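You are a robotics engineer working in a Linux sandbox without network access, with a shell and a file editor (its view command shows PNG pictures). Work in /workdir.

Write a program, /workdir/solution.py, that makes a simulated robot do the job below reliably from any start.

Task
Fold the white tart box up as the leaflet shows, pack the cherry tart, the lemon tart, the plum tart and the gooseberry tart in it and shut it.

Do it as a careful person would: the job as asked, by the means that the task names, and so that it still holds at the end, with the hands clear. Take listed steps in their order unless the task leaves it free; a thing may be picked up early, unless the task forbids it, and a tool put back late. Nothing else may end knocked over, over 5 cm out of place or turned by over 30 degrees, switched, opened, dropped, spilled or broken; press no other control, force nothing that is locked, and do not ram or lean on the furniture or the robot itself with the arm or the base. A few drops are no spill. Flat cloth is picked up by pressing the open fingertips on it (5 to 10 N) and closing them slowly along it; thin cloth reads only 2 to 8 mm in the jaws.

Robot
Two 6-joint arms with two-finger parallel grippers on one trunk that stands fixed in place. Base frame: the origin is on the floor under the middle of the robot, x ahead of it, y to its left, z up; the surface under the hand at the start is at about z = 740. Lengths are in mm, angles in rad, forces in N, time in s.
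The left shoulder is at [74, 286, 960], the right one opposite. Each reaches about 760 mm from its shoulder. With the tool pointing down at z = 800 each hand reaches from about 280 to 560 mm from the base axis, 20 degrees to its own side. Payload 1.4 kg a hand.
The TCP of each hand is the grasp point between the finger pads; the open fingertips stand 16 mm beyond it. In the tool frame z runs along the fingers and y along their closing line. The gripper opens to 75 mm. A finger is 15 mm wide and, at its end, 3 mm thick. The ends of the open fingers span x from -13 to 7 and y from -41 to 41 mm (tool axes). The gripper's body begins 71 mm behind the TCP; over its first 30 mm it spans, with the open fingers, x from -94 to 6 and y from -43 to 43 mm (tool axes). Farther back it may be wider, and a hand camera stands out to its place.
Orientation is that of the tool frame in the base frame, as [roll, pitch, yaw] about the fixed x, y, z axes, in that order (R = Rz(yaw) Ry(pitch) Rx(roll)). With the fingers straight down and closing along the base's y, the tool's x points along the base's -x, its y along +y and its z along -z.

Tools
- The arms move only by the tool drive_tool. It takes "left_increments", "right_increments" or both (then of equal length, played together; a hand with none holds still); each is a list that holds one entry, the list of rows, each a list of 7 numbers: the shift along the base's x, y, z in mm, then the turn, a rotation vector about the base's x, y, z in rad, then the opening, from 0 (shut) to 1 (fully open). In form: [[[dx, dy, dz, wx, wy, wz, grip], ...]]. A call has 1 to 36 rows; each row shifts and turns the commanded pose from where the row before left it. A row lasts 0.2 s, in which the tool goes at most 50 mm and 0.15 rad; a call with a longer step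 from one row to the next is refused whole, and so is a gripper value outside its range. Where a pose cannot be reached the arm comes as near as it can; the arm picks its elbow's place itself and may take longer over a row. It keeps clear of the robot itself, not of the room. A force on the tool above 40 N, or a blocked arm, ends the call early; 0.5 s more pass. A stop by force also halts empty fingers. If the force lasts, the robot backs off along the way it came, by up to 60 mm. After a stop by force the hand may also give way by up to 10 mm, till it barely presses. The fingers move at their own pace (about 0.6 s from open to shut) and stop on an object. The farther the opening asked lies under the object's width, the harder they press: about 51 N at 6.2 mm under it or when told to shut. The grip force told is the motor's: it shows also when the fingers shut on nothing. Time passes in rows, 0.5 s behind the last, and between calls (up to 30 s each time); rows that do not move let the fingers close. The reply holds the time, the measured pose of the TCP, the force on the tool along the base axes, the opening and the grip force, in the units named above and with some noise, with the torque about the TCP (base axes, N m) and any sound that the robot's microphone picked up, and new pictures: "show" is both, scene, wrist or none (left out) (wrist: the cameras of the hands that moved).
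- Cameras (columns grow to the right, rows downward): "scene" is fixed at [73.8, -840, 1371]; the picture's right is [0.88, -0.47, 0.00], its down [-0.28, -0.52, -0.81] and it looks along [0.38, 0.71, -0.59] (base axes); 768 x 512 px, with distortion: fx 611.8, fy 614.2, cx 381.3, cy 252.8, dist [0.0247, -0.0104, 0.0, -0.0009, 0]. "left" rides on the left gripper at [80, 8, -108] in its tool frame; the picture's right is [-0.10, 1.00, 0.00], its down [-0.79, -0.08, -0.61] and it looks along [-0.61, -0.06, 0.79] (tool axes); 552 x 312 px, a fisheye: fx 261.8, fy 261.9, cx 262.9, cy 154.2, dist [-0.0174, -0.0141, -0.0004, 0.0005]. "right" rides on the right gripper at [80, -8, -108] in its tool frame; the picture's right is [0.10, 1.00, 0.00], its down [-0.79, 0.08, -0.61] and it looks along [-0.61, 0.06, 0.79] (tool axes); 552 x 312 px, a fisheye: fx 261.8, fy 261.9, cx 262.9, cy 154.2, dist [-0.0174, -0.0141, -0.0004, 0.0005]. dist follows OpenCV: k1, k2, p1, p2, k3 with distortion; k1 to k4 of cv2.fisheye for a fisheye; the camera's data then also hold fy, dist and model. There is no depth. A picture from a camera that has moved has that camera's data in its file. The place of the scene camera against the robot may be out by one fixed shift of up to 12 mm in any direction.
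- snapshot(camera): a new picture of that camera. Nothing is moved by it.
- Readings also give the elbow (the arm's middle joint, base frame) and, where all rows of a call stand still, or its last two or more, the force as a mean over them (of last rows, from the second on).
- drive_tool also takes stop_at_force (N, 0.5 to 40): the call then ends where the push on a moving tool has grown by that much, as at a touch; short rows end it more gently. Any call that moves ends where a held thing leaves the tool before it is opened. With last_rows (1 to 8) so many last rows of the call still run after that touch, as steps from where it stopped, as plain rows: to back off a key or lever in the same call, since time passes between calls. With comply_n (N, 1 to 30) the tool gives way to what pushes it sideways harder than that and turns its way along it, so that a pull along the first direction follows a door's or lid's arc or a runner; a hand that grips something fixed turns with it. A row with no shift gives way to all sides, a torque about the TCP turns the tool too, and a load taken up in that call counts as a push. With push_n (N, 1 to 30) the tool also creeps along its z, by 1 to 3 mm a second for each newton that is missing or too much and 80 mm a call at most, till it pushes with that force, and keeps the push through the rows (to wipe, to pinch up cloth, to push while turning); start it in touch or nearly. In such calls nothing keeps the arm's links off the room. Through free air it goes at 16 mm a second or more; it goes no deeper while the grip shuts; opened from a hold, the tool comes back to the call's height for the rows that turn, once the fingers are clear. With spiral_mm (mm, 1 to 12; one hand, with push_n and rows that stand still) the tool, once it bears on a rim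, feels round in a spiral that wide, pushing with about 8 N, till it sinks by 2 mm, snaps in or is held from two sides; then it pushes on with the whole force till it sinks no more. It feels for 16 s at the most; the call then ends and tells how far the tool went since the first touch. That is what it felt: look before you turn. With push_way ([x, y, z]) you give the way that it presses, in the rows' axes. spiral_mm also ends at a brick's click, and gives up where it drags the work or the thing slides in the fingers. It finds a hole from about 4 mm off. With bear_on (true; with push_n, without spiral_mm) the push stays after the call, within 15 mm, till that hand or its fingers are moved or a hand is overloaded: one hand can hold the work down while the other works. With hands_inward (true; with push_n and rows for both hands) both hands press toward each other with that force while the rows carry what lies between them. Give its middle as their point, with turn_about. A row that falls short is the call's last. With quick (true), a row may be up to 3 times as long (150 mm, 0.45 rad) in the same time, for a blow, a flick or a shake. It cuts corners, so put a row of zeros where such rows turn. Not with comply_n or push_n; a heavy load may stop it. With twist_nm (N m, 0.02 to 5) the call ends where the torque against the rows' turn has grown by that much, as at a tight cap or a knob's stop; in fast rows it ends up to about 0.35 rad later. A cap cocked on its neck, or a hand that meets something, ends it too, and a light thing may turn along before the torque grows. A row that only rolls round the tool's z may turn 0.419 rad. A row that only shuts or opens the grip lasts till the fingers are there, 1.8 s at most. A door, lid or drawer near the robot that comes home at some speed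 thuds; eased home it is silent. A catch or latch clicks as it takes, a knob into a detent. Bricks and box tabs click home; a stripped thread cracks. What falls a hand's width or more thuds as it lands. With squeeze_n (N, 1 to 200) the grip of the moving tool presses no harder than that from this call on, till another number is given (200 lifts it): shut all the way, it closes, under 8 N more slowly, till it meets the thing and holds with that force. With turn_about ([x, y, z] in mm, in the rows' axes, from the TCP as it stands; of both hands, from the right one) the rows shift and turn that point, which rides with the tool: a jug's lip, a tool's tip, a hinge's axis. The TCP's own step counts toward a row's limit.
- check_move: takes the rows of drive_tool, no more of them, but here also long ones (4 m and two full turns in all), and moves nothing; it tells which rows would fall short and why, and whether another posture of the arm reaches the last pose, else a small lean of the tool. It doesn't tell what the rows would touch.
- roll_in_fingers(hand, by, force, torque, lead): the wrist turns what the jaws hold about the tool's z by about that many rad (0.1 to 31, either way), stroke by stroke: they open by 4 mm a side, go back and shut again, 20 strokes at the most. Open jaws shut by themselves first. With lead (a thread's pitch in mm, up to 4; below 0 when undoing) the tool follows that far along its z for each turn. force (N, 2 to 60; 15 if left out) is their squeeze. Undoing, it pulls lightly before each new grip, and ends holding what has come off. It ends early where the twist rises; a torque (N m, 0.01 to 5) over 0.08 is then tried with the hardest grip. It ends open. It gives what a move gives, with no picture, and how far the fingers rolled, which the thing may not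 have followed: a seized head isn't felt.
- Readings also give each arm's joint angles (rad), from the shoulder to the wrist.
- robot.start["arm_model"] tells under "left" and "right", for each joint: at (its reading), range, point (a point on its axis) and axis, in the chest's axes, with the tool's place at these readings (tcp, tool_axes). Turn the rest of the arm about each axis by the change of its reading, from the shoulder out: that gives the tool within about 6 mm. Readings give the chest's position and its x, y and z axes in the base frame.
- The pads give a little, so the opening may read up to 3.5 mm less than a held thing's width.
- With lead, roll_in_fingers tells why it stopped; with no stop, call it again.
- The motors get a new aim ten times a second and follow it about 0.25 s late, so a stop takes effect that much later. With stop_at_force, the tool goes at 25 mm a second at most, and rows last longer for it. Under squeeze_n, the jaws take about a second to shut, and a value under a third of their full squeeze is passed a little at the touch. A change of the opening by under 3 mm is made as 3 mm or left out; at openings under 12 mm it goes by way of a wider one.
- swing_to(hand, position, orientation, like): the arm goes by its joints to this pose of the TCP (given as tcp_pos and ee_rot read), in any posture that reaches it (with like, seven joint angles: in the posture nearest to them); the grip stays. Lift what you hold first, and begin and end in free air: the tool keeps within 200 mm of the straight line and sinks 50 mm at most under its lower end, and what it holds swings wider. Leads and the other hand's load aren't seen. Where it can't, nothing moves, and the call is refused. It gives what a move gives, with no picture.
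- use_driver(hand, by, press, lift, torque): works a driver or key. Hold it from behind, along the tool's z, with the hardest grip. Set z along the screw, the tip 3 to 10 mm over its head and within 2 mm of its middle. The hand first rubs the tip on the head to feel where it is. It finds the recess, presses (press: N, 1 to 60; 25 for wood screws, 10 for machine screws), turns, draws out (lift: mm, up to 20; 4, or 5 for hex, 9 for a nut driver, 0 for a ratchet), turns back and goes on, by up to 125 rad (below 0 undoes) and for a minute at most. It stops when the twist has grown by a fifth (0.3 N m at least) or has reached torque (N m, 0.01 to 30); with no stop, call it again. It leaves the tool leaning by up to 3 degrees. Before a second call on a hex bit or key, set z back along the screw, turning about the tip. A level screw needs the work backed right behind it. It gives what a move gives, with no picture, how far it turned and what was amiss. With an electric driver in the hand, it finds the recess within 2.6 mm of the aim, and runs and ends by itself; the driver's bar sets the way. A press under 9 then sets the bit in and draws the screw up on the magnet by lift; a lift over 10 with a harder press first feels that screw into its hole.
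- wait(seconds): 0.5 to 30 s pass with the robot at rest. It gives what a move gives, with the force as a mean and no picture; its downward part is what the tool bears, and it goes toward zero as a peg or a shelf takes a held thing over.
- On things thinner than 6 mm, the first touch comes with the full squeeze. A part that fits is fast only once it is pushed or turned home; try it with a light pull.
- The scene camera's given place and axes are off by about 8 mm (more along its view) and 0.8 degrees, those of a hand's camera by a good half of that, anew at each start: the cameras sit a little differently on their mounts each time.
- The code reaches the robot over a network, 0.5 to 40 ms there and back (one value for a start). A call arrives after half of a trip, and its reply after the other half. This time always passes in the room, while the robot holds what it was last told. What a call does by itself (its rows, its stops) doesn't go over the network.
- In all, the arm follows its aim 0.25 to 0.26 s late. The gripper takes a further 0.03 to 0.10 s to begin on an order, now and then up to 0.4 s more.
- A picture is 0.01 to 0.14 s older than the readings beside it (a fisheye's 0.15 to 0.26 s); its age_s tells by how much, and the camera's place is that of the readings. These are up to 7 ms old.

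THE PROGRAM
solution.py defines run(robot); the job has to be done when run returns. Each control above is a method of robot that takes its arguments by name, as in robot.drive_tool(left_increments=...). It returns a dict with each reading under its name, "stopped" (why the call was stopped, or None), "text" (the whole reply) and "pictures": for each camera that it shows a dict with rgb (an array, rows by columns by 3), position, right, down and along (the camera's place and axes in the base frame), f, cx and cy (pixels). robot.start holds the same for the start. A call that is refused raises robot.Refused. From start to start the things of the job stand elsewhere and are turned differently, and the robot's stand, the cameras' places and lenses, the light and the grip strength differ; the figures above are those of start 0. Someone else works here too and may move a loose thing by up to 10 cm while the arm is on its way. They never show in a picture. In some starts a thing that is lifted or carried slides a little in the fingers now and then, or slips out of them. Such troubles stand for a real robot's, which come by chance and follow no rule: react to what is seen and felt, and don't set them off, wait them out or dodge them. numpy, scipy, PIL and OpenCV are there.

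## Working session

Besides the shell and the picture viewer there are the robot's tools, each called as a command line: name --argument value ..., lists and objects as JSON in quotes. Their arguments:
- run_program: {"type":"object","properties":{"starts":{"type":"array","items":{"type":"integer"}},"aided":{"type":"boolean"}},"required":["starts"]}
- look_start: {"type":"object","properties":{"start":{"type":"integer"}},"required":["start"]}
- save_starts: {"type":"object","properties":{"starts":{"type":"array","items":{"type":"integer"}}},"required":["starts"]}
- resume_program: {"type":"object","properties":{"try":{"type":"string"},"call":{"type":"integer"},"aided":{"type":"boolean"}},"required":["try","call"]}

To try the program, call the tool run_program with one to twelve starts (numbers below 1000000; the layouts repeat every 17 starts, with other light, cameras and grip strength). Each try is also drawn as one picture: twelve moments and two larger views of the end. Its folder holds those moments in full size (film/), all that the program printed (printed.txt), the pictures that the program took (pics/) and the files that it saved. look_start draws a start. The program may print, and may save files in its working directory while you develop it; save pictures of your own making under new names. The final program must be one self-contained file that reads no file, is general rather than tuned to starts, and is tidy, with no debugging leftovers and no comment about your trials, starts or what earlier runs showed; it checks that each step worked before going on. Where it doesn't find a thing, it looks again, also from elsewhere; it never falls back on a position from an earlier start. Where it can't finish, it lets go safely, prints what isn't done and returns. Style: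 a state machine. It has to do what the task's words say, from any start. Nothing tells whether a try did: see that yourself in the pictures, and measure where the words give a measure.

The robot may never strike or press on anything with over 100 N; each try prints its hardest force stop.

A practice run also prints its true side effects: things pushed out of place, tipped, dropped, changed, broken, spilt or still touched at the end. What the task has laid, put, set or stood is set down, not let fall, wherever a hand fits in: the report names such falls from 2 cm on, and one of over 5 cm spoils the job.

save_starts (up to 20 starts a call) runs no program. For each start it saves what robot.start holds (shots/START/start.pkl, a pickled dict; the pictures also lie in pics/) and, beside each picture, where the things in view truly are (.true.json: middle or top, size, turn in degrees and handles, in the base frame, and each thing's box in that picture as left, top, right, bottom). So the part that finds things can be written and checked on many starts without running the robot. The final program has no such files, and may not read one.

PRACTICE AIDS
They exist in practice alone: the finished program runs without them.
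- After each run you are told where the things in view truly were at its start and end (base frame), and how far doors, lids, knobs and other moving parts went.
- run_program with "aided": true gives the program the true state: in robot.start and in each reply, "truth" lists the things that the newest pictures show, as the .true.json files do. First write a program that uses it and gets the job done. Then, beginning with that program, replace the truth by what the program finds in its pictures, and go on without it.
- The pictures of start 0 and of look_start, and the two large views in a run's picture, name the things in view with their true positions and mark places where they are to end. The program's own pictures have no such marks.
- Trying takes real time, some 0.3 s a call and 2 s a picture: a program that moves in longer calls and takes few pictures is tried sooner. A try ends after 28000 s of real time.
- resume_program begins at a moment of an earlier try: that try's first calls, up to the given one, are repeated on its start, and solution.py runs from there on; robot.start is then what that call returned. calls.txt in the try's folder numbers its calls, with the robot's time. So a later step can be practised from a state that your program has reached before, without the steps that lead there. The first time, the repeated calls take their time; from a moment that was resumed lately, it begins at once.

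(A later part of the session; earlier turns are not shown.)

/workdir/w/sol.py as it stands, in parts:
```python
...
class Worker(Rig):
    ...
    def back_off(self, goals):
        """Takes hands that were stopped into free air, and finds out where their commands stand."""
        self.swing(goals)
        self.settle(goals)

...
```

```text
truly, at the start (base frame, mm): white tart box middle [358.0, -24.0, 741.0], turned 150.0 degrees; cherry tart middle [227.0, 286.0, 750.0], turned 148.0 degrees; white tart box inside top [357.0, -25.0, 743.0], turned 150.0 degrees; lemon tart middle [513.0, 181.0, 750.0], turned -129.0 degrees; plum tart middle [320.0, -409.0, 750.0], turned -8.0 degrees; gooseberry tart middle [402.0, -350.0, 750.0], turned -74.0 degrees; white tart box right side middle [265.0, 30.0, 741.0], turned to -0.0 degrees (shut 90.0, open 0.0); white tart box right front ear middle [322.0, 127.0, 741.0], turned to -0.0 degrees (shut 90.0, open 0.0); white tart box back wall middle [302.0, -121.0, 741.0], turned to -0.0 degrees (shut 90.0, open 0.0); white tart box lid middle [248.0, -214.0, 741.0], turned to 0.0 degrees (shut 90.0, open 0.0); white tart box right back ear middle [209.0, -67.0, 741.0], turned to 0.0 degrees (shut 90.0, open 0.0); white tart box front wall middle [414.0, 73.0, 741.0], turned to -0.0 degrees (shut 90.0, open 0.0); white tart box left back ear middle [395.0, -174.0, 741.0], turned to 0.0 degrees (shut 90.0, open 0.0); white tart box left lid wing middle [330.0, -265.0, 741.0], turned to 0.0 degrees (shut 90.0, open 0.0); white tart box wall top middle [429.0, 98.0, 741.0], turned to -0.0 degrees (shut 90.0, open 0.0); white tart box right lid wing middle [163.0, -168.0, 741.0], turned to 0.0 degrees (shut 90.0, open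 0.0)
truly, at the end (base frame, mm): white tart box middle [368.0, 3.0, 741.0], turned 178.0 degrees; white tart box wall top middle [371.0, 87.0, 793.0], turned to 83.4 degrees (shut 90.0, open 0.0); white tart box front wall middle [371.0, 90.0, 767.0], turned to 89.5 degrees (shut 90.0, open 0.0); white tart box inner wall middle [371.0, 83.0, 768.0], turned to 95.7 degrees (shut 90.0, open 0.0); white tart box lid flap middle [371.0, 79.0, 772.0], turned to 87.2 degrees (shut 90.0, open 0.0); white tart box right back ear middle [311.0, -78.0, 767.0], turned to 89.5 degrees (shut 90.0, open 0.0); white tart box back wall middle [364.0, -84.0, 767.0], turned to 87.5 degrees (shut 90.0, open 0.0); white tart box right side middle [286.0, 7.0, 767.0], turned to 89.3 degrees (shut 90.0, open 0.0); white tart box right lid wing middle [290.0, 3.0, 773.0], turned to 87.8 degrees (shut 90.0, open 0.0); white tart box lid middle [367.0, -4.0, 792.0], turned to 92.5 degrees (shut 90.0, open 0.0)
truly, parts that move: white tart box right side turns from 90 (shut) to 0 (open) degrees: -0 at the start, -0 to 133.6 on the way, 89.3 at the end; white tart box right front ear turns from 90 (shut) to 0 (open) degrees: -0 at the start, -0 to 151.5 on the way, 89.6 at the end; white tart box back wall turns from 90 (shut) to 0 (open) degrees: -0 at the start, -2.6 to 90.5 on the way, 87.5 at the end; white tart box lid turns from 90 (shut) to 0 (open) degrees: 0 at the start, -6.3 to 92.5 on the way, 92.5 at the end; white tart box right back ear turns from 90 (shut) to 0 (open) degrees: 0 at the start, 0 to 151.1 on the way, 89.5 at the end; white tart box front wall turns from 90 (shut) to 0 (open) degrees: -0 at the start, -1.5 to 91.1 on the way, 89.5 at the end; white tart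 box left back ear turns from 90 (shut) to 0 (open) degrees: 0 at the start, -1.9 to 151.9 on the way, 89.5 at the end; white tart box left lid wing turns from 90 (shut) to 0 (open) degrees: 0 at the start, 0 to 156.8 on the way, 93.3 at the end
The box is folded, packed and shut.

start 27: the program ran to its end; ended at 1521 s after 801 calls; force stops 1, the hardest at 40 N; side effects: none; picture: runs/087_start27/film.png
truly, at the start (base frame, mm): white tart box middle [470.0, -90.0, 741.0], turned -160.0 degrees; cherry tart middle [412.0, 238.0, 750.0], turned 17.0 degrees; white tart box inside top [470.0, -92.0, 743.0], turned -160.0 degrees; lemon tart middle [570.0, 330.0, 750.0], turned -44.0 degrees; plum tart middle [409.0, -449.0, 750.0], turned -56.0 degrees; gooseberry tart middle [722.0, -441.0, 750.0], turned -77.0 degrees; white tart box right back ear middle [407.0, -232.0, 741.0], turned to 0.0 degrees (shut 90.0, open 0.0); white tart box right side middle [369.0, -127.0, 741.0], turned to 0.0 degrees (shut 90.0, open 0.0); white tart box right front ear middle [331.0, -21.0, 741.0], turned to -0.0 degrees (shut 90.0, open 0.0); white tart box right lid wing middle [454.0, -332.0, 741.0], turned to 0.0 degrees (shut 90.0, open 0.0); white tart box inner wall middle [412.0, 69.0, 741.0], turned to -0.0 degrees (shut 90.0, open 0.0); white tart box wall top middle [422.0, 43.0, 741.0], turned to -0.0 degrees (shut 90.0, open 0.0); white tart box front wall middle [431.0, 16.0, 741.0], turned to -0.0 degrees (shut 90.0, open 0.0); white tart box back wall middle [508.0, -196.0, 741.0], turned to -0.0 degrees (shut 90.0, open 0.0); white tart box lid middle [544.0, -296.0, 741.0], turned to 0.0 degrees (shut 90.0, open 0.0); white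 tart box left front ear middle [532.0, 52.0, 741.0], turned to -0.0 degrees (shut 90.0, open 0.0)
truly, at the end (base frame, mm): white tart box middle [388.0, -28.0, 742.0], turned -175.0 degrees; cherry tart middle [412.0, 238.0, 750.0], turned 17.0 degrees; white tart box inside top [388.0, -30.0, 743.0], turned -175.0 degrees; lemon tart middle [570.0, 330.0, 750.0], turned -44.0 degrees; plum tart middle [409.0, -449.0, 750.0], turned -56.0 degrees; gooseberry tart middle [722.0, -441.0, 750.0], turned -77.0 degrees; white tart box lid flap middle [415.0, -348.0, 742.0], turned to -0.0 degrees (shut 90.0, open 0.0); white tart box right lid wing middle [310.0, -258.0, 742.0], turned to 0.0 degrees (shut 90.0, open 0.0); white tart box lid middle [406.0, -246.0, 742.0], turned to 0.0 degrees (shut 90.0, open 0.0); white tart box wall top middle [378.0, 90.0, 785.0], turned to 38.5 degrees (shut 90.0, open 0.0); white tart box left lid wing middle [503.0, -241.0, 742.0], turned to 0.8 degrees (shut 90.0, open 0.0); white tart box right back ear middle [338.0, -115.0, 771.0], turned to 90.6 degrees (shut 90.0, open 0.0); white tart box inner wall middle [380.0, 66.0, 796.0], turned to 72.2 degrees (shut 90.0, open 0.0); white tart box back wall middle [397.0, -140.0, 742.0], turned to -0.1 degrees (shut 90.0, open 0.0); white tart box front wall middle [379.0, 74.0, 762.0], turned to 52.0 degrees (shut 90.0, open 0.0); white tart box right front ear middle [324.0, 51.0, 771.0], turned to 87.7 degrees (shut 90.0, open 0.0)
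truly, parts that move: white tart box right back ear turns from 90 (shut) to 0 (open) degrees: 0 at the start, -1.5 to 152.1 on the way, 90.6 at the end; white tart box right side turns from 90 (shut) to 0 (open) degrees: 0 at the start, 0 to 135.1 on the way, 80.7 at the end; white tart box right front ear turns from 90 (shut) to 0 (open) degrees: -0 at the start, -1.5 to 151.4 on the way, 87.7 at the end; white tart box right lid wing turns from 90 (shut) to 0 (open) degrees: 0 at the start, 0 to 0 on the way, 0 at the end; white tart box inner wall turns from 90 (shut) to 0 (open) degrees: -0 at the start, -0 to 124.6 on the way, 72.2 at the end; white tart box wall top turns from 90 (shut) to 0 (open) degrees: -0 at the start, -0.1 to 68.3 on the way, 38.5 at the end; white tart box front wall turns from 90 (shut) to 0 (open) degrees: -0 at the start, -0 to 90.6 on the way, 52 at the end; white tart box back wall turns from 90 (shut) to 0 (open) degrees: -0 at the start, -0.7 to 0.6 on the way, -0.1 at the end
Stopped: could not lock the front wall. Not done: lock the front wall, fold the far wing, fold the near wing, fold the flap, crease the back wall, raise the lid, pack the tarts, shut the lid, press the lid home.

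start 29: the program ran to its end; ended at 2167 s after 1218 calls; force stops 1, the hardest at 40 N; side effects: none; picture: runs/087_start29/film.png
truly, at the start (base frame, mm): white tart box middle [521.0, 157.0, 741.0], turned -160.0 degrees; cherry tart middle [340.0, 308.0, 750.0], turned -178.0 degrees; white tart box inside top [521.0, 156.0, 743.0], turned -160.0 degrees; lemon tart middle [546.0, 456.0, 750.0], turned 28.0 degrees; plum tart middle [461.0, -209.0, 750.0], turned -110.0 degrees; gooseberry tart middle [603.0, -246.0, 750.0], turned -129.0 degrees; white tart box right back ear middle [459.0, 15.0, 741.0], turned to 0.0 degrees (shut 90.0, open 0.0); white tart box right lid wing middle [507.0, -85.0, 741.0], turned to 0.0 degrees (shut 90.0, open 0.0); white tart box right front ear middle [381.0, 225.0, 741.0], turned to -0.0 degrees (shut 90.0, open 0.0); white tart box right side middle [420.0, 120.0, 741.0], turned to -0.0 degrees (shut 90.0, open 0.0); white tart box inner wall middle [462.0, 316.0, 741.0], turned to -0.0 degrees (shut 90.0, open 0.0); white tart box wall top middle [472.0, 289.0, 741.0], turned to -0.0 degrees (shut 90.0, open 0.0); white tart box front wall middle [482.0, 262.0, 741.0], turned to -0.0 degrees (shut 90.0, open 0.0); white tart box back wall middle [560.0, 52.0, 741.0], turned to -0.0 degrees (shut 90.0, open 0.0); white tart box lid middle [597.0, -48.0, 741.0], turned to 0.0 degrees (shut 90.0, open 0.0); white tart box lid flap middle [633.0, -144.0, 741.0], turned to 0.0 degrees (shut 90.0, open 0.0)
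truly, at the end (base frame, mm): white tart box middle [400.0, 10.0, 741.0], turned 176.0 degrees; white tart box wall top middle [405.0, 94.0, 793.0], turned to 79.7 degrees (shut 90.0, open 0.0); white tart box front wall middle [405.0, 97.0, 767.0], turned to 89.5 degrees (shut 90.0, open 0.0); white tart box inner wall middle [405.0, 90.0, 769.0], turned to 99.4 degrees (shut 90.0, open 0.0); white tart box lid flap middle [405.0, 85.0, 770.0], turned to 86.9 degrees (shut 90.0, open 0.0); white tart box back wall middle [394.0, -77.0, 767.0], turned to 87.5 degrees (shut 90.0, open 0.0); white tart box right side middle [318.0, 15.0, 767.0], turned to 89.3 degrees (shut 90.0, open 0.0); white tart box right lid wing middle [322.0, 11.0, 772.0], turned to 87.9 degrees (shut 90.0, open 0.0); white tart box lid middle [399.0, 3.0, 792.0], turned to 92.8 degrees (shut 90.0, open 0.0)
truly, parts that move: white tart box right back ear turns from 90 (shut) to 0 (open) degrees: 0 at the start, 0 to 151.3 on the way, 89.6 at the end; white tart box right lid wing turns from 90 (shut) to 0 (open) degrees: 0 at the start, 0 to 152.9 on the way, 87.9 at the end; white tart box right front ear turns from 90 (shut) to 0 (open) degrees: -0 at the start, -0 to 151.9 on the way, 89.6 at the end; white tart box right side turns from 90 (shut) to 0 (open) degrees: -0 at the start, -0 to 134.1 on the way, 89.3 at the end; white tart box inner wall turns from 90 (shut) to 0 (open) degrees: -0 at the start, -0 to 128.6 on the way, 99.4 at the end; white tart box wall top turns from 90 (shut) to 0 (open) degrees: -0 at the start, -0.1 to 79.9 on the way, 79.7 at the end; white tart box front wall turns from 90 (shut) to 0 (open) degrees: -0 at the start, -0.1 to 91.5 on the way, 89.5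 at the end; white tart box back wall turns from 90 (shut) to 0 (open) degrees: -0 at the start, -0.8 to 90.5 on the way, 87.5 at the end
The box is folded, packed and shut.

start 30: the program ran to its end; ended at 1717 s after 828 calls; force stops 0; side effects: none; picture: runs/087_start30/film.png
truly, at the start (base frame, mm): white tart box middle [366.0, 30.0, 741.0], turned -178.0 degrees; cherry tart middle [486.0, 382.0, 750.0], turned -74.0 degrees; white tart box inside top [366.0, 28.0, 743.0], turned -178.0 degrees; lemon tart middle [306.0, 267.0, 750.0], turned 4.0 degrees; plum tart middle [325.0, -473.0, 750.0], turned -168.0 degrees; gooseberry tart middle [413.0, -368.0, 750.0], turned 69.0 degrees; white tart box right back ear middle [263.0, -86.0, 741.0], turned to 0.0 degrees (shut 90.0, open 0.0); white tart box front wall middle [362.0, 142.0, 741.0], turned to -0.0 degrees (shut 90.0, open 0.0); white tart box right front ear middle [255.0, 138.0, 741.0], turned to -0.0 degrees (shut 90.0, open 0.0); white tart box back wall middle [370.0, -83.0, 741.0], turned to -0.0 degrees (shut 90.0, open 0.0); white tart box right lid wing middle [277.0, -196.0, 741.0], turned to 0.0 degrees (shut 90.0, open 0.0); white tart box wall top middle [361.0, 171.0, 741.0], turned to -0.0 degrees (shut 90.0, open 0.0); white tart box lid middle [373.0, -190.0, 741.0], turned to 0.0 degrees (shut 90.0, open 0.0); white tart box right side middle [259.0, 26.0, 741.0], turned to -0.0 degrees (shut 90.0, open 0.0); white tart box inner wall middle [360.0, 199.0, 741.0], turned to -0.0 degrees (shut 90.0, open 0.0); white tart box left front ear middle [469.0, 146.0, 741.0], turned to -0.0 degrees (shut 90.0, open 0.0)
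truly, at the end (base frame, mm): white tart box middle [365.0, 21.0, 741.0], turned -178.0 degrees; white tart box wall top middle [362.0, 105.0, 793.0], turned to 87.6 degrees (shut 90.0, open 0.0); white tart box front wall middle [362.0, 108.0, 767.0], turned to 89.4 degrees (shut 90.0, open 0.0); white tart box inner wall middle [362.0, 101.0, 768.0], turned to 91.6 degrees (shut 90.0, open 0.0); white tart box lid flap middle [362.0, 96.0, 771.0], turned to 87.1 degrees (shut 90.0, open 0.0); white tart box right back ear middle [315.0, -64.0, 767.0], turned to 89.4 degrees (shut 90.0, open 0.0); white tart box back wall middle [368.0, -67.0, 767.0], turned to 87.5 degrees (shut 90.0, open 0.0); white tart box right side middle [283.0, 18.0, 767.0], turned to 89.3 degrees (shut 90.0, open 0.0); white tart box right lid wing middle [287.0, 14.0, 772.0], turned to 87.9 degrees (shut 90.0, open 0.0); white tart box lid middle [365.0, 14.0, 792.0], turned to 92.6 degrees (shut 90.0, open 0.0)
truly, parts that move: white tart box right back ear turns from 90 (shut) to 0 (open) degrees: 0 at the start, -1.9 to 151.6 on the way, 89.4 at the end; white tart box front wall turns from 90 (shut) to 0 (open) degrees: -0 at the start, -0.8 to 90.6 on the way, 89.4 at the end; white tart box right front ear turns from 90 (shut) to 0 (open) degrees: -0 at the start, -2 to 152.3 on the way, 89.6 at the end; white tart box back wall turns from 90 (shut) to 0 (open) degrees: -0 at the start, -2.5 to 90.5 on the way, 87.5 at the end; white tart box right lid wing turns from 90 (shut) to 0 (open) degrees: 0 at the start, 0 to 142.2 on the way, 87.9 at the end; white tart box wall top turns from 90 (shut) to 0 (open) degrees: -0 at the start, -0.2 to 88.4 on the way, 87.6 at the end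; white tart box lid turns from 90 (shut) to 0 (open) degrees: 0 at the start, -4.1 to 92.6 on the way, 92.6 at the end; white tart box right side turns from 90 (shut) to 0 (open) degrees: -0 at the start, -0 to 135.3 on the way, 89.3 at the end
The box is folded, packed and shut.

start 32: the program ran to its end; ended at 1602 s after 777 calls; force stops 0; side effects: none; picture: runs/087_start32/film.png
truly, at the start (base frame, mm): white tart box middle [340.0, 121.0, 741.0], turned 165.0 degrees; cherry tart middle [421.0, 389.0, 750.0], turned 89.0 degrees; white tart box inside top [339.0, 119.0, 743.0], turned 165.0 degrees; lemon tart middle [333.0, 401.0, 750.0], turned 114.0 degrees; plum tart middle [515.0, -316.0, 750.0], turned -91.0 degrees; gooseberry tart middle [324.0, -411.0, 750.0], turned -37.0 degrees; white tart box lid middle [285.0, -92.0, 741.0], turned to 0.0 degrees (shut 90.0, open 0.0); white tart box left lid wing middle [378.0, -119.0, 741.0], turned to 0.0 degrees (shut 90.0, open 0.0); white tart box lid flap middle [259.0, -191.0, 741.0], turned to 0.0 degrees (shut 90.0, open 0.0); white tart box back wall middle [312.0, 12.0, 741.0], turned to -0.0 degrees (shut 90.0, open 0.0); white tart box right lid wing middle [190.0, -71.0, 741.0], turned to 0.0 degrees (shut 90.0, open 0.0); white tart box left back ear middle [415.0, -14.0, 741.0], turned to 0.0 degrees (shut 90.0, open 0.0); white tart box right back ear middle [208.0, 39.0, 741.0], turned to 0.0 degrees (shut 90.0, open 0.0); white tart box left side middle [444.0, 94.0, 741.0], turned to -0.0 degrees (shut 90.0, open 0.0); white tart box right side middle [236.0, 148.0, 741.0], turned to -0.0 degrees (shut 90.0, open 0.0); white tart box right front ear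 middle [265.0, 256.0, 741.0], turned to -0.0 degrees (shut 90.0, open 0.0)
truly, at the end (base frame, mm): white tart box middle [360.0, 17.0, 741.0], turned 179.0 degrees; white tart box wall top middle [361.0, 100.0, 793.0], turned to 87.0 degrees (shut 90.0, open 0.0); white tart box front wall middle [361.0, 104.0, 767.0], turned to 89.4 degrees (shut 90.0, open 0.0); white tart box lid flap middle [361.0, 92.0, 776.0], turned to 88.4 degrees (shut 90.0, open 0.0); white tart box right back ear middle [306.0, -66.0, 767.0], turned to 89.4 degrees (shut 90.0, open 0.0); white tart box back wall middle [359.0, -71.0, 767.0], turned to 87.4 degrees (shut 90.0, open 0.0); white tart box right lid wing middle [282.0, 14.0, 775.0], turned to 87.8 degrees (shut 90.0, open 0.0); white tart box right side middle [278.0, 18.0, 767.0], turned to 89.1 degrees (shut 90.0, open 0.0); white tart box lid middle [360.0, 10.0, 795.0], turned to 91.0 degrees (shut 90.0, open 0.0)
truly, parts that move: white tart box lid turns from 90 (shut) to 0 (open) degrees: 0 at the start, -7 to 91 on the way, 91 at the end; white tart box left lid wing turns from 90 (shut) to 0 (open) degrees: 0 at the start, 0 to 153.9 on the way, 91.2 at the end; white tart box lid flap turns from 90 (shut) to 0 (open) degrees: 0 at the start, -0.1 to 108.2 on the way, 88.4 at the end; white tart box back wall turns from 90 (shut) to 0 (open) degrees: -0 at the start, -1.2 to 90.5 on the way, 87.4 at the end; white tart box right lid wing turns from 90 (shut) to 0 (open) degrees: 0 at the start, 0 to 149.1 on the way, 87.8 at the end; white tart box left back ear turns from 90 (shut) to 0 (open) degrees: 0 at the start, -2.4 to 151.9 on the way, 89.4 at the end; white tart box right back ear turns from 90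 (shut) to 0 (open) degrees: 0 at the start, 0 to 151.6 on the way, 89.4 at the end; white tart box left side turns from 90 (shut) to 0 (open) degrees: -0 at the start, -0 to 135.6 on the way, 89.1 at the end
The box is folded, packed and shut.

start 33: the program ran to its end; ended at 1666 s after 827 calls; force stops 0; side effects: none; picture: runs/087_start33/film.png
truly, at the start (base frame, mm): white tart box middle [396.0, 222.0, 741.0], turned 165.0 degrees; cherry tart middle [537.0, 492.0, 750.0], turned 75.0 degrees; white tart box inside top [395.0, 220.0, 743.0], turned 165.0 degrees; lemon tart middle [290.0, 438.0, 750.0], turned 157.0 degrees; plum tart middle [393.0, -265.0, 750.0], turned 60.0 degrees; gooseberry tart middle [598.0, -164.0, 750.0], turned -82.0 degrees; white tart box right side middle [292.0, 250.0, 741.0], turned to -0.0 degrees (shut 90.0, open 0.0); white tart box right front ear middle [322.0, 359.0, 741.0], turned to -0.0 degrees (shut 90.0, open 0.0); white tart box front wall middle [425.0, 330.0, 741.0], turned to -0.0 degrees (shut 90.0, open 0.0); white tart box wall top middle [433.0, 358.0, 741.0], turned to -0.0 degrees (shut 90.0, open 0.0); white tart box right back ear middle [263.0, 143.0, 741.0], turned to 0.0 degrees (shut 90.0, open 0.0); white tart box inner wall middle [440.0, 386.0, 741.0], turned to -0.0 degrees (shut 90.0, open 0.0); white tart box back wall middle [366.0, 114.0, 741.0], turned to -0.0 degrees (shut 90.0, open 0.0); white tart box left side middle [499.0, 194.0, 741.0], turned to -0.0 degrees (shut 90.0, open 0.0); white tart box left front ear middle [529.0, 302.0, 741.0], turned to -0.0 degrees (shut 90.0, open 0.0); white tart box left back ear middle [469.0, 86.0, 741.0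], turned to 0.0 degrees (shut 90.0, open 0.0)
truly, at the end (base frame, mm): white tart box middle [377.0, 15.0, 741.0], turned -177.0 degrees; white tart box wall top middle [374.0, 99.0, 793.0], turned to 88.3 degrees (shut 90.0, open 0.0); white tart box front wall middle [373.0, 102.0, 767.0], turned to 89.4 degrees (shut 90.0, open 0.0); white tart box inner wall middle [374.0, 95.0, 768.0], turned to 90.9 degrees (shut 90.0, open 0.0); white tart box right back ear middle [328.0, -70.0, 767.0], turned to 89.4 degrees (shut 90.0, open 0.0); white tart box lid flap middle [374.0, 91.0, 770.0], turned to 86.9 degrees (shut 90.0, open 0.0); white tart box back wall middle [382.0, -72.0, 767.0], turned to 87.5 degrees (shut 90.0, open 0.0); white tart box right side middle [296.0, 12.0, 767.0], turned to 89.3 degrees (shut 90.0, open 0.0); white tart box right lid wing middle [300.0, 8.0, 772.0], turned to 88.0 degrees (shut 90.0, open 0.0); white tart box lid middle [378.0, 8.0, 792.0], turned to 92.8 degrees (shut 90.0, open 0.0)
truly, parts that move: white tart box right side turns from 90 (shut) to 0 (open) degrees: -0 at the start, -0 to 129.8 on the way, 89.3 at the end; white tart box right front ear turns from 90 (shut) to 0 (open) degrees: -0 at the start, -0 to 152.5 on the way, 89.6 at the end; white tart box front wall turns from 90 (shut) to 0 (open) degrees: -0 at the start, -1 to 90.6 on the way, 89.4 at the end; white tart box wall top turns from 90 (shut) to 0 (open) degrees: -0 at the start, -0.1 to 89.5 on the way, 88.3 at the end; white tart box right back ear turns from 90 (shut) to 0 (open) degrees: 0 at the start, 0 to 151.3 on the way, 89.4 at the end; white tart box inner wall turns from 90 (shut) to 0 (open) degrees: -0 at the start, -0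 to 127.5 on the way, 90.9 at the end; white tart box back wall turns from 90 (shut) to 0 (open) degrees: -0 at the start, -1.2 to 90.5 on the way, 87.5 at the end; white tart box left side turns from 90 (shut) to 0 (open) degrees: -0 at the start, -0 to 136.9 on the way, 89.3 at the end
The box is folded, packed and shut.
```

```bash
cd /workdir/w; export OMP_NUM_THREADS=1 OPENBLAS_NUM_THREADS=1; python3 lg.py 087 | cut -c1-330
```

```text
087_start17 find S1*4 MOVE FS*4 NS*2 ear*4 in*5 MOVE fr lock FW*4 NW*5 fl*5 ba lid pack*4 shut press*2 minq 0.52
   [NW] #473 r q0.75 d(-4 +11 +2.8) NW=91/98!
   [fl] #477 r q0.83 d(-4 +11 +2.7) NW=91/99!
   [lid] #556 >>  the left forearm leant on something, up to 4 N
    [('C', '(32 28 z12)'), ('L', '(-34 30 z12)'), ('P', '(-34 -40 z12)'), ('G', '(32 -34 z12)')]
    The box is folded, packed and shut.
087_start19 find S1*5 MOVE*3 FS*6 NS ear*4 in*4 fr lock*2 FW*4 NW*6 fl*5 ba lid pack*5 shut REFIND shut press*2 minq 0.38
   [fr] #395 l q0.68 d(+3 +2 -1.1) fr=28/36! ri=2/8 in=64/92!
   [lock] #402 r q0.66 d(+5 +3 -0.8) fr=28/37! in=64/91!
   [lock] #412 l q0.56 d(+4 +1 -0.9) fr=29/37! in=67/91! NS=91/91
   [lock] #434 >> row 3 (left hand): the held thing left the tool
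   [lock] #445 >> row 1 (left hand): the held thing left the tool
   [lock] #450 >> row 2 (left hand): the held thing left the tool
   ... 39 more
    [('C', '(-35 27 z12)'), ('L', '(34 26 z12)'), ('P', '(-30 -38 z12)'), ('G', '(36 -40 z12)')]
    The box is folded, packed and shut.
087_start20 find S1*4 MOVE*2 FS*5 NS ear*4 in*4 fr REFIND fr lock FW*4 NW*4 fl*5 ba lid pack*4 TARTS pack shut REFIND shut press*2 minq 0.35
   [FS] #154 >> row 13 (left hand): the held thing left the tool
   [FS] #168 >> row 23 (left hand): the arm was blocked 
   [fr] #342 l FAIL0.42 d(+3 +14 +1.6)
   [fr] #342 l FAIL0.42 d(-7 +12 +1.6)
   [fr] UPSET in look < lift < advance
   [lock] #420 >> row 1 (left hand): the held thing left the tool
   ... 37 more
    [('C', '(35 -45 z12)'), ('L', '(34 22 z12)'), ('P', '(-34 -40 z12)'), ('G', '(-32 24 z12)')]
    The box is folded, packed and shut.
087_start22 find S1*6 MOVE*2 FS*5 NS*4 ear*4 in*5 fr lock FW*4 NW*4 fl*4 ba MOVE REFIND MOVE lid pack*25 minq 0.5
   [in] #349 >> row 17 (left hand): the held thing left the tool
   [lock] #454 >> row 2 (left hand): the held thing left the tool
   [lock] #460 >> row 1 (left hand): the held thing left the tool
   [FW] #489 r q0.84 d(-1 +10 +3.0) FW=11/20!
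   [FW] #496 >> row 22 (right hand): the arm was blocked
   [MOVE] #614 l FAIL0.50 d(-2 +10 +3.8)
   ... 16 more
    [('C', '(-27 26 z12)'), ('L', '(-30 -38 z12)'), ('G', '(34 -35 z12)')]
    Stopped: could not pack the tarts. 
087_start23 find S1*5 MOVE*2 FS NS*7 MOVE ear*4 in*4 fr REFIND fr lock*2 FW*4 NW*4 fl*4 ba lid pack*4 shut press*2 minq 0.52
   [NS] #178 >> row 14 (right hand): the force on the tool passed its limit at 40 N (the readings are from after the stop)
   [NS] #191 >> row 20 (right hand): the held thing left the tool
   [NS] #198 r FAIL0.21 d(-18 -1 -0.4) NS=68/77!
   [fr] #383 l FAIL0.48 d(+5 +3 +0.8)
   [fr] #383 l FAIL0.48 d(-5 -7 +0.8)
   [fr] UPSET in look < lift < advance
   ... 32 more
    [('C', '(38 -42 z12)'), ('L', '(36 25 z12)'), ('P', '(-30 -38 z12)'), ('G', '(-33 27 z12)')]
    The box is folded, packed and shut.
087_start24 find S1*4 MOVE*2 FS*5 NS*2 ear*4 in*8 MOVE*2 fr lock REFIND lock*2 FW*8 NW*4 fl*4 ba lid*2 MOVE lid MOVE lid*2 MOVE lid minq 0.43
   [ear] #211 r FAIL0.16 d(+9 -0 -0.1)
   [in] #376 >> row 21 (right hand): the arm was blocked 
   [fr] #422 l q0.60 d(+8 +3 -0.5) ri=1/7 in=70/63!
   [fr] #432 l q0.58 d(+7 +1 -0.8) fr=26/37! ri=0/9! in=68/71
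   [lock] #439 r q0.71 d(+4 +2 -1.4) fr=26/37! ri=0/8!
   [lock] #448 l FAIL0.49 d(-1 +1 -1.4) fr=26/37! ri=0/8! NS=91/90
   ... 30 more
    []
    Stopped: could not raise the lid. 
087_start25 find S1*4 MOVE*3 FS*2 NS*6 ear*4 in*5 fr lock REFIND lock FW*5 MOVE NW*4 fl*5 ba lid pack*4 shut press*2 minq 0.53
   [fr] #420 l q0.56 d(+1 +9 +1.9) fr=28/35! ri=-1/7! in=67/60!
   [lock] #427 r q0.61 d(+1 +10 +1.9) fr=28/36! ri=-1/6 in=67/60
   [lock] #437 l FAIL0.38 d(-1 +10 +1.9) fr=28/36! ri=-1/6 in=67/60 NS=91/90
   [lock] #437 l FAIL0.38 d(-1 +20 +1.9) fr=28/36! ri=-1/6 in=67/60
   [lock] UPSET in look < lock_front < advance
   [REFIND] #444 l q0.75 d(+2 +13 +1.5) fr=28/31 ri=-1/4 in=67/59! NS=?/79
   ... 7 more
    [('C', '(34 22 z12)'), ('L', '(-33 24 z12)'), ('P', '(-33 -38 z12)'), ('G', '(37 -41 z12)')]
    The box is folded, packed and shut.
087_start27 find S1*7 MOVE FS*6 NS*3 ear*4 in*5 fr REFIND fr*2 lock REFIND lock*6 minq 0.43
   [FS] #169 >> row 20 (right hand): the arm was blocked
   [in] #349 l q0.71 d(-16 +12 +2.0) ri=12/4! in=31/37
   [fr] #377 l FAIL0.48 d(-16 +12 +1.5) ri=14/7
   [fr] #377 l FAIL0.46 d(-16 +12 +1.5) ri=14/7
   [fr] UPSET in look < lift < advance
   [REFIND] #384 r q0.84 d(-14 +11 +1.3) ri=14/6!
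   ... 31 more
    Stopped: could not lock the front wall. 
087_start29 find S1*4 MOVE*3 FS*5 NS*2 ear*4 in*5 MOVE fr REFIND fr lock*4 FW*4 NW*4 fl*5 ba lid pack*3 TARTS pack*3 shut press*2 minq 0.51
   [in] #357 >> row 12 (left hand): the force on the tool passed its limit at 40 N (the readings are from after the stop)
   [fr] #408 l FAIL0.48 d(-7 +1 -0.1)
   [fr] #408 l FAIL0.39 d(-17 +1 -4.1)
   [fr] UPSET in look < lift < advance
   [lock] #481 >> row 1 (left hand): the held thing left the tool
   [lock] #484 >> row 3 (left hand): the held thing left the tool
   ... 14 more
    [('P', '(-31 28 z12)'), ('C', '(30 24 z12)'), ('L', '(-30 -37 z12)'), ('G', '(33 -38 z12)')]
    The box is folded, packed and shut.
087_start30 find S1*5 FS*2 NS*5 ear*4 in*4 fr REFIND fr lock FW*6 NW*7 fl*4 ba lid pack REFIND PUT pack*3 shut press*2 minq 0.46
   [fr] #313 l FAIL0.50 d(+4 -6 -1.3)
   [fr] #313 l FAIL0.50 d(-5 -17 -1.3)
   [fr] UPSET in look < lift < advance
   [lock] #381 >> row 3 (left hand): the held thing left the tool
   [lock] #391 l q0.84 d(+4 -10 -1.0) fr=89/89 ri=88/81 in=91/99! FS=89/90
   [FW] #435 >> row 13 (right hand): the arm was blocked
   ... 16 more
    [('C', '(-31 25 z12)'), ('L', '(33 26 z12)'), ('P', '(-30 -39 z12)'), ('G', '(37 -39 z12)')]
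    The box is folded, packed and shut.
087_start32 find S1*5 MOVE FS NS*4 ear*4 in*5 MOVE*2 fr lock FW*5 NW*4 fl*4 ba lid pack*5 shut press*2 minq 0.5
   [S1] #76 >> row 13 (left hand): the arm was blocked 
   [lock] #375 >> row 1 (left hand): the held thing left the tool
   [NW] #444 r q0.81 d(-2 -10 -1.0) NW=14/2!
   [lid] #539 >>  the left forearm leant on something, up to 5 N
   [lid] #541 >>  the left forearm leant on something, up to 4 N
   [shut] #714 l q0.66 d(+1 -8 -1.2) in=92/99!
   ... 3 more
    [('C', '(30 23 z12)'), ('L', '(-33 -40 z12)'), ('P', '(-32 26 z12)'), ('G', '(33 -40 z12)')]
    The box is folded, packed and shut.
087_start33 find S1*4 MOVE*2 FS*5 NS ear*4 in*4 fr*2 lock FW*5 NW*4 fl*5 ba lid pack*4 shut press*2 minq 0.52
   [FS] #166 >> row 23 (right hand): the held thing left the tool
   [fr] #355 l q0.70 d(-0 -9 -2.2) fr=28/19! in=61/70!
   [lock] #423 l q0.87 d(-1 -10 -1.3) fr=89/90 ri=88/81! in=91/99! NFE=90/88 FS=89/90
   [FW] #447 >> row 15 (right hand): the arm was blocked 
   [FW] #461 >> row 21 (right hand): the arm was blocked 
   [NW] #481 r q0.76 d(+3 -14 -2.1) in=91/99!
   ... 18 more
    [('C', '(33 27 z12)'), ('L', '(-33 -36 z12)'), ('P', '(34 -39 z12)'), ('G', '(-28 22 z12)')]
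    The box is folded, packed and shut.
```

```bash
cd /workdir/runs; sed -n '/raise the lid/,$p' 087_start22/log.txt | sed -E 's/ [cl]\([^)]*\)d\([^)]*\)//g' | cut -c1-210 | sed -n '1,75p'
```

```text
#637 t1404 raise the lid
    room 8 (left,45,-70,5,-28,15) (right,5)
    #641 l q0.61 (378 -5 y-3) d(+3 +13 +2.9)
    #662 l q0.77/0.75/0.76/0.75 (379 -4 y-2) d(-0 +14 +1.7) ba=43/44 li=?/12
    #662 count_packed  g(608 -458)d(+20 +18) p(385 -466)d(+18 +4)
#662 t1472 pack the tarts
    room 20 (gooseberry,right,-16,30,75) (gooseberry,right,-45,30,64)
    #669 spot_tart  p(385 -466) g(614 -458)d(+26 +18)
    #674 spot_tart  p(385 -466) g(613 -458)d(+25 +18)
    #683 r q0.78 (379 -4 y-2) d(+1 +14 +1.7)
    grip [-3.  0.  0.] w45.2
    #702 l q0.75 (379 -4 y-2) d(+1 +14 +1.7)
    #702 count_packed  p(385 -466) G(413 -26)d(+2 +14)in(33 -35 z12)
#702 t1537 pack the tarts
    room 17 (lemon,left,-4,18,75) (lemon,left,-135,18,64)
    #706 spot_tart  p(385 -466) G(413 -26)d(+2 +14)in(33 -35 z12)
    #709 spot_tart  p(385 -466) G(413 -26)d(+2 +14)in(33 -35 z12)
    #720 l q0.65 (379 -4 y-2) d(+0 +13 +1.9)
    grip [-3.  0.  0.] w46.2
    #736 l q0.73 (379 -4 y-2) d(+0 +14 +2.0)
    #736 count_packed  p(385 -466) L(351 -30)d(+4 +11)in(-31 -38 z12) G(414 -26)d(+3 +14)in(33 -35 z12)
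#736 t1577 pack the tarts
    room 20 (cherry,left,14,5,75) (cherry,left,-45,5,64)
    #740 spot_tart  p(385 -466) L(351 -30)d(+4 +11)in(-31 -38 z12) G(414 -26)d(+3 +14)in(33 -35 z12)
    #745 spot_tart  p(385 -466) L(351 -30)d(+4 +11)in(-31 -38 z12) G(414 -26)d(+3 +14)in(33 -35 z12)
    #756 l q0.65 (379 -4 y-2) d(+0 +14 +1.9)
    grip [-3.  0.  0.] w45.2
    #772 l q0.69 (379 -4 y-2) d(+0 +14 +2.0)
    #772 count_packed  p(385 -466)in(-30 27 z12) L(351 -30)d(+4 +11)in(-31 -38 z12) G(412 -26)d(+1 +14)in(33 -35 z12)
#772 t1618 pack the tarts
    room 20 (cherry,left,-45,5,64) (cherry,left,-45,5,64)
    #776 spot_tart  p(385 -466)in(-30 27 z12) L(351 -30)d(+4 +11)in(-31 -38 z12) G(412 -26)d(+1 +14)in(33 -35 z12)
    #781 spot_tart  p(385 -466)in(-30 27 z12) L(351 -30)d(+4 +11)in(-31 -38 z12) G(412 -26)d(+1 +14)in(33 -35 z12)
    #792 l q0.68 (379 -4 y-2) d(+0 +14 +2.0)
    grip [-3.  0.  0.] w44.2
    #805 l q0.73 (379 -4 y-2) d(+0 +14 +2.0)
    #805 count_packed  p(385 -466)in(-31 29 z12) L(351 -30)d(+4 +11)in(-31 -38 z12) G(414 -25)d(+3 +15)in(33 -35 z12)
#805 t1652 pack the tarts
    room 20 (cherry,left,-45,5,64) (cherry,left,-45,5,64)
    #809 spot_tart  p(385 -466)in(-31 29 z12) L(351 -30)d(+4 +11)in(-31 -38 z12) G(414 -25)d(+3 +15)in(33 -35 z12)
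    #814 spot_tart  p(385 -466)in(-31 29 z12) L(351 -30)d(+4 +11)in(-31 -38 z12) G(414 -25)d(+3 +15)in(33 -35 z12)
    #825 l q0.63 (379 -4 y-2) d(+0 +14 +2.0)
    grip [-3.  0.  0.] w46.0
    #839 l q0.68 (379 -4 y-2) d(+0 +15 +2.0)
    #839 count_packed  p(385 -466)in(-36 31 z12) L(350 -30)d(+3 +11)in(-31 -38 z12) G(413 -25)d(+2 +15)in(33 -35 z12)
#839 t1687 pack the tarts
    room 20 (cherry,left,-45,5,64) (cherry,left,-45,5,64)
    #843 spot_tart  p(385 -466)in(-36 31 z12) L(350 -30)d(+3 +11)in(-31 -38 z12) G(413 -25)d(+2 +15)in(33 -35 z12)
    #848 spot_tart  p(385 -466)in(-36 31 z12) L(350 -30)d(+3 +11)in(-31 -38 z12) G(413 -25)d(+2 +15)in(33 -35 z12)
    #859 l q0.58 (379 -4 y-2) d(+0 +15 +2.0)
    grip [-0.6 -0.  -0.2] w45.8
    #872 l q0.70 (379 -4 y-2) d(-0 +15 +2.0)
    #872 count_packed  p(385 -466)in(-36 33 z12) L(350 -29)d(+3 +12)in(-31 -38 z12) G(413 -25)d(+2 +15)in(33 -35 z12)
#872 t1721 pack the tarts
    room 19 (cherry,left,-45,5,64) (cherry,left,-45,5,64)
    #876 spot_tart  p(385 -466)in(-36 33 z12) L(350 -29)d(+3 +12)in(-31 -38 z12) G(413 -25)d(+2 +15)in(33 -35 z12)
    #881 spot_tart  p(385 -466)in(-36 33 z12) L(350 -29)d(+3 +12)in(-31 -38 z12) G(413 -25)d(+2 +15)in(33 -35 z12)
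    #892 l q0.65 (379 -4 y-2) d(-0 +15 +2.0)
    grip [-1.6 -0.3 -0.1] w45.0
    #906 l q0.72 (379 -4 y-2) d(-0 +15 +2.1)
    #906 count_packed  p(385 -466)in(-33 31 z12) L(350 -29)d(+3 +12)in(-31 -38 z12) G(413 -25)d(+2 +15)in(33 -35 z12)
#906 t1756 pack the tarts
    room 19 (cherry,left,-45,5,64) (cherry,left,-45,5,64)
    #910 spot_tart  p(385 -466)in(-33 31 z12) L(350 -29)d(+3 +12)in(-31 -38 z12) G(413 -25)d(+2 +15)in(33 -35 z12)
    #913 spot_tart  p(385 -466)in(-33 31 z12) L(350 -29)d(+3 +12)in(-31 -38 z12) G(413 -25)d(+2 +15)in(33 -35 z12)
    #924 l q0.60 (379 -4 y-2) d(-0 +15 +2.1)
    grip [-3.  0.  0.] w45.2
    #940 l q0.71 (379 -4 y-2) d(-0 +15 +2.1)
    #940 count_packed  p(385 -466)in(-33 29 z12) L(352 -29)d(+5 +12)in(-31 -38 z12) G(413 -25)d(+2 +15)in(33 -35 z12)
#940 t1791 pack the tarts
    room 19 (cherry,left,-45,5,64) (cherry,left,-45,5,64)
    #944 spot_tart  p(385 -466)in(-33 29 z12) L(352 -29)d(+5 +12)in(-31 -38 z12) G(413 -25)d(+2 +15)in(33 -35 z12)
    #949 spot_tart  p(385 -466)in(-33 29 z12) L(352 -29)d(+5 +12)in(-31 -38 z12) G(413 -25)d(+2 +15)in(33 -35 z12)
    #958 l q0.59 (379 -4 y-2) d(-0 +15 +2.1)
    grip [-3.  0.  0.] w45.8
```

```bash
cd /workdir/runs; sed -n '/fold the flap/,$p' 087_start24/log.txt | cut -c1-200 | tail -42 | head -26; echo; sed -n '/raise the front wall/,$p' 087_start27/log.txt | sed -E 's/; the commanded.*//; s/stopped in //' | cut -c1-170 | head -50
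```

```text
#745 t1656 raise the lid
    room 8 (left,45,-70,5,-28,15) (right,5)
    #752 l q0.60 (393 8 y-2) d(+4 -5 -1.1) ba=8/16!
    #773 l q0.70/0.58/0.73/0.72 (397 17 y0) d(+5 -6 -1.0) ba=12/23! li=?/30
    #773 count_packed  c(388 398)d(+6 +4) l(615 352)d(+8 +2) p(408 -438)d(+4 -10) g(506 -409)d(+2 -7)
#773 t1729 raise the lid
    room 9 (left,45,-70,5,-28,15) (right,5)
    #777 l q0.65 (397 17 y0) d(+6 -5 -0.9) ri=78/85 ba=12/18 li=?/37
    #798 l FAIL0.26/0.34/0.24/0.24 (409 39 y8) d(-7 -27 -8.9) ri=78/85 ba=12/18
    #798 l q0.56/0.58/0.78/0.77 (409 39 y8) d(+6 -4 -1.8) ri=78/85 ba=12/23! li=?/33 FW=?/81
    #798 count_packed  c(388 398)d(+6 +4) l(615 352)d(+8 +2) p(408 -438)d(+4 -10) g(506 -409)d(+2 -7)
#798 t1798 bring the carton within reach
    room 40 (far side,left,15,180,15)
    #802 l q0.68 (409 39 y8) d(+6 -5 -1.3) ri=78/85 ba=12/19! li=?/36 FW=77/79
    #814 l q0.63 (375 9 y1) d(+4 -4 -1.3) ri=78/85 ba=12/20!
#814 t1817 raise the lid
    room 8 (left,45,-70,5,-28,15) (right,5)
    #818 l q0.68 (375 9 y1) d(+5 -3 -1.2) ri=78/87! ba=12/18
    #838 l FAIL0.19/0.21/0.20/0.20 (387 32 y8) d(-7 -26 -8.2) ri=78/87! ba=12/18
    #838 l q0.59/0.46/0.72/0.72 (387 32 y8) d(+5 -2 -1.4) ri=78/87! ba=12/22! li=?/32
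    #838 count_packed  c(388 398)d(+6 +4) l(615 352)d(+8 +2) p(408 -438)d(+4 -10) g(506 -409)d(+2 -7)
#838 t1885 bring the carton within reach
    room 40 (far side,left,15,180,15)
    #842 l q0.68 (387 32 y8) d(+5 -4 -1.0) ri=78/87! ba=12/20!
    #853 l q0.65 (375 9 y1) d(+4 -5 -1.3) ri=78/87! ba=12/20!
#853 t1901 raise the lid

#360 t908 raise the front wall
    room 24 (right,-30,35,20,28,15) (inner,left,0,-10,0,62)
    #367 r q0.83 (398 -22 y4) d(-16 +12 +1.5) ri=14/7
    #377 l FAIL0.48 (398 -22 y4) d(-16 +12 +1.5) ri=14/7
    #377 l FAIL0.46 (398 -22 y4) d(-16 +12 +1.5) ri=14/7
    UPSET in look < lift < advance
#379 t937 find the carton again
    #384 l q0.74 (398 -21 y4) d(-14 +14 +1.2) ri=14/7
    #384 r q0.84 (398 -21 y4) d(-14 +11 +1.3) ri=14/6!
#387 t950 raise the front wall
    room 24 (right,-30,35,20,28,15) (inner,left,0,-10,0,62)
    #391 r q0.83 (398 -21 y4) d(-15 +11 +1.3)
    #401 l q0.50 (398 -21 y4) d(-16 +12 +1.4) ri=14/6! in=71/76
    #411 l q0.63 (398 -21 y4) d(-16 +11 +1.8) fr=27/15! ri=10/5 in=56/75!
#411 t1002 raise the front wall
    room 24 (right,-30,35,20,28,15) (inner,left,0,-10,0,62)
    #416 r q0.71 (398 -21 y4) d(-16 +12 +1.7) fr=27/17! ri=10/4 in=56/73!
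    #425 l FAIL0.38 (398 -21 y4) d(-16 +12 +1.7) fr=27/17! ri=10/4 in=56/73!
    #425 l q0.52 (398 -21 y4) d(-17 +8 +1.6) fr=27/18! ri=10/4 in=56/72!
    #432 l q0.60 (399 -20 y4) d(-18 +11 +2.0) fr=35/24! ri=10/4 in=42/73!
#432 t1050 lock the front wall
    room 17 (near side,right,-30,50) (left,-50,-5)
    #439 r q0.63 (399 -20 y4) d(-16 +11 +2.1) fr=35/25! ri=10/4 in=42/72!
    #449 l FAIL0.34 (399 -20 y4 tilt1) d(-16 +11 +2.1) fr=35/25! ri=10/4 in=42/72! NS=92/90
    #449 l FAIL0.35 (399 -20 y4 tilt1) d(-15 +2 +2.1) fr=35/25! ri=10/4 in=42/72!
    UPSET in look < lock_front < advance
#451 t1082 find the carton again
    #456 l q0.55 (398 -21 y4) d(-12 +12 +1.8) fr=35/27! ri=10/4 in=42/72! NS=?/80
    #456 r q0.75 (398 -21 y4) d(-13 +10 +1.6) fr=35/27! ri=10/4 in=42/71!
#459 t1096 lock the front wall
    room 16 (far side,right,-30,50) (left,-50,-5)
    #463 r q0.54 (398 -21 y4) d(-14 +11 +1.7) fr=35/27! ri=10/4 in=42/71!
    #473 l q0.43 (399 -21 y4) d(-14 +12 +1.5) fr=35/27! ri=10/3! in=42/71! FS=92/92
    #506 >>  left hand out of reach, approached as far as the arm can: row 1 (row 1: the arm can't take that pose from this posture; short by 0.0 mm and 0.105 rad)
    #513 l q0.54/0.44/0.48/0.69/0.52/0.66/0.68/0.52/0.65/0.69 (397 -21 y4) d(-15 +11 +1.7) fr=52/53 ri=33/21! in=72/81! NFE=87/89 FS=82/81
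#513 t1164 lock the front wall
    room 17 (far side,right,-30,50) (left,-50,-5)
    #518 r q0.69 (397 -21 y4) d(-14 +11 +1.7) ri=33/21! in=72/81!
    #525 l q0.65 (396 -22 y4) d(-13 +12 +1.7) ri=33/23! in=72/79! FS=92/91
    #609 l q0.54/0.51/0.51/0.65/0.51/0.64/0.65/0.52/0.65/0.66 (394 -24 y5) d(-14 +12 +1.7) ri=33/21! in=72/81! NFE=91/89 FS=82/80
#609 t1279 lock the front wall
    room 17 (far side,right,-30,50) (left,-50,-5)
    #614 r q0.70 (394 -24 y5) d(-14 +11 +1.4) ri=33/21! in=72/81!
    #624 l q0.63 (393 -24 y5) d(-13 +11 +1.5) ri=33/22! in=72/81! FS=92/91
    #675 >>  left hand out of reach, approached as far as the arm can: row 1 (row 1: the arm can't take that pose from this posture; short by 0.0 mm and 0.105 rad)
    #682 l q0.50/0.48/0.55/0.70/0.51/0.70/0.70/0.52/0.70/0.70 (391 -25 y5) d(-13 +12 +1.9) ri=38/22! in=72/85! FS=82/80
#682 t1366 lock the front wall
    room 17 (far side,right,-30,50) (left,-50,-5)
    #687 r q0.61 (391 -25 y5) d(-13 +10 +1.7) ri=38/22! in=72/86!
    #697 l q0.71 (394 -26 y4) d(-16 +12 +2.5) ri=39/23! in=73/85! FS=92/92
```

```bash
cd /workdir/w; export OMP_NUM_THREADS=1 OPENBLAS_NUM_THREADS=1; cat ov.py | head -30; grep -A3 "^#772\|^#736" ../runs/087_start22/log.txt | head -0; grep "count_packed" ../runs/087_start22/log.txt | sed -n '4,8p' | cut -c1-90; python3 ov.py 087s22:772 087s24:744 087s24:752 087s24:773; sed -n '/crease the back wall/,/raise the lid/p' ../runs/087_start24/log.txt | cut -c1-200
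```

```text
"""ov.py run:n ... -> m.png overlay of the fit"""
from harness import *
import cv2
def getlook(run,n):
    f=glob.glob('/workdir/runs/%s/look_%s.pkl'%(run,n))[0]
    n,hand,box,pic,T,fresh=pickle.load(open(f,'rb'))
    return hand,box,View(pic,box.screens(hand,[])),T,fresh
def overlay(hand,box,view,k=1.5):
    box.see_carton(hand,view,0)
    H=box.sensitivity(hand); y,info,e,m=view.fit(*box.local(hand),box.angles,H@box.P@H.T)
    im=view.rgb[:,:,::-1].copy(); im[view.hidden>0.5]=(im[view.hidden>0.5]*0.7+(40,0,0)).astype(np.uint8)
    im=cv2.resize(im,None,fx=k,fy=k,interpolation=cv2.INTER_CUBIC)
    for p,c,g in zip(e.pixel,e.look,m):
        q=tuple(int(x) for x in (p+0.5)*k)
        col=[(0,200,0),(255,0,0),(255,255,0),(255,0,255),(0,200,255)][c]
        if g<0.4: cv2.circle(im,q,3,(0,0,255),1)
        cv2.circle(im,q,1,col,-1)
    cv2.putText(im,' '.join('%.2f'%s for s in SHARES),(4,16),0,0.5,(0,255,0))
    return im
if __name__=='__main__':
    ims=[]
    for a in sys.argv[1:]:
        run,n=a.split(':'); run=run.replace('s','_start'); h,b,v,T,fr=getlook(run,n); im=overlay(h,b,v); cv2.putText(im,a,(4,34),0,0.5,(0,255,0)); ims.append(im)
    if len(ims)%2 and len(ims)>1: ims.append(0*ims[0])
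    cv2.imwrite('/workdir/w/m.png',np.vstack([np.hstack(ims[i:i+2]) for i in range(0,len(ims),2)]))
    #772 count_packed  p(385 -466) c(346 36)d(-4 +12)in(-30 27 z12) L(351 -30)d(+4 +11)in(
    #805 count_packed  p(385 -466) c(346 37)d(-3 +11)in(-31 29 z12) L(351 -30)d(+4 +11)in(
    #839 count_packed  p(385 -466) c(346 37)d(+2 +9)in(-36 31 z12) L(350 -30)d(+3 +11)in(-
    #872 count_packed  p(385 -466) c(346 37)d(+2 +7)in(-36 33 z12) L(350 -29)d(+3 +12)in(-
    #906 count_packed  p(385 -466) c(346 37)d(-1 +9)in(-33 31 z12) L(350 -29)d(+3 +12)in(-
#718 t1597 crease the back wall
    room 17 (left,20,0,5,-28,15) (near wing,right,-232,5,47,66)
    #725 l q0.73 (393 7 y-2) d(+4 -5 -1.0)
    #735 r q0.74 (393 7 y-2) d(+3 -4 -1.0)
    #745 r q0.51 (393 8 y-2) d(+0 -5 -0.3) ri=78/81 in=101/99 ba=?/16 li=18/3! NS=89/89 NW=85/83
#745 t1656 raise the lidTraceback (most recent call last):
  File "/workdir/w/ov.py", line 23, in <module>
    run,n=a.split(':'); run=run.replace('s','_start'); h,b,v,T,fr=getlook(run,n); im=overlay(h,b,v); cv2.putText(im,a,(4,34),0,0.5,(0,255,0)); ims.append(im)
                                                                  ~~~~~~~^^^^^^^
  File "/workdir/w/ov.py", line 5, in getlook
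    f=glob.glob('/workdir/runs/%s/look_%s.pkl'%(run,n))[0]
      ~~~~~~~~~~~~~~~~~~~~~~~~~~~~~~~~~~~~~~~~~~~~~~~~~^^^
IndexError: list index out of range
```

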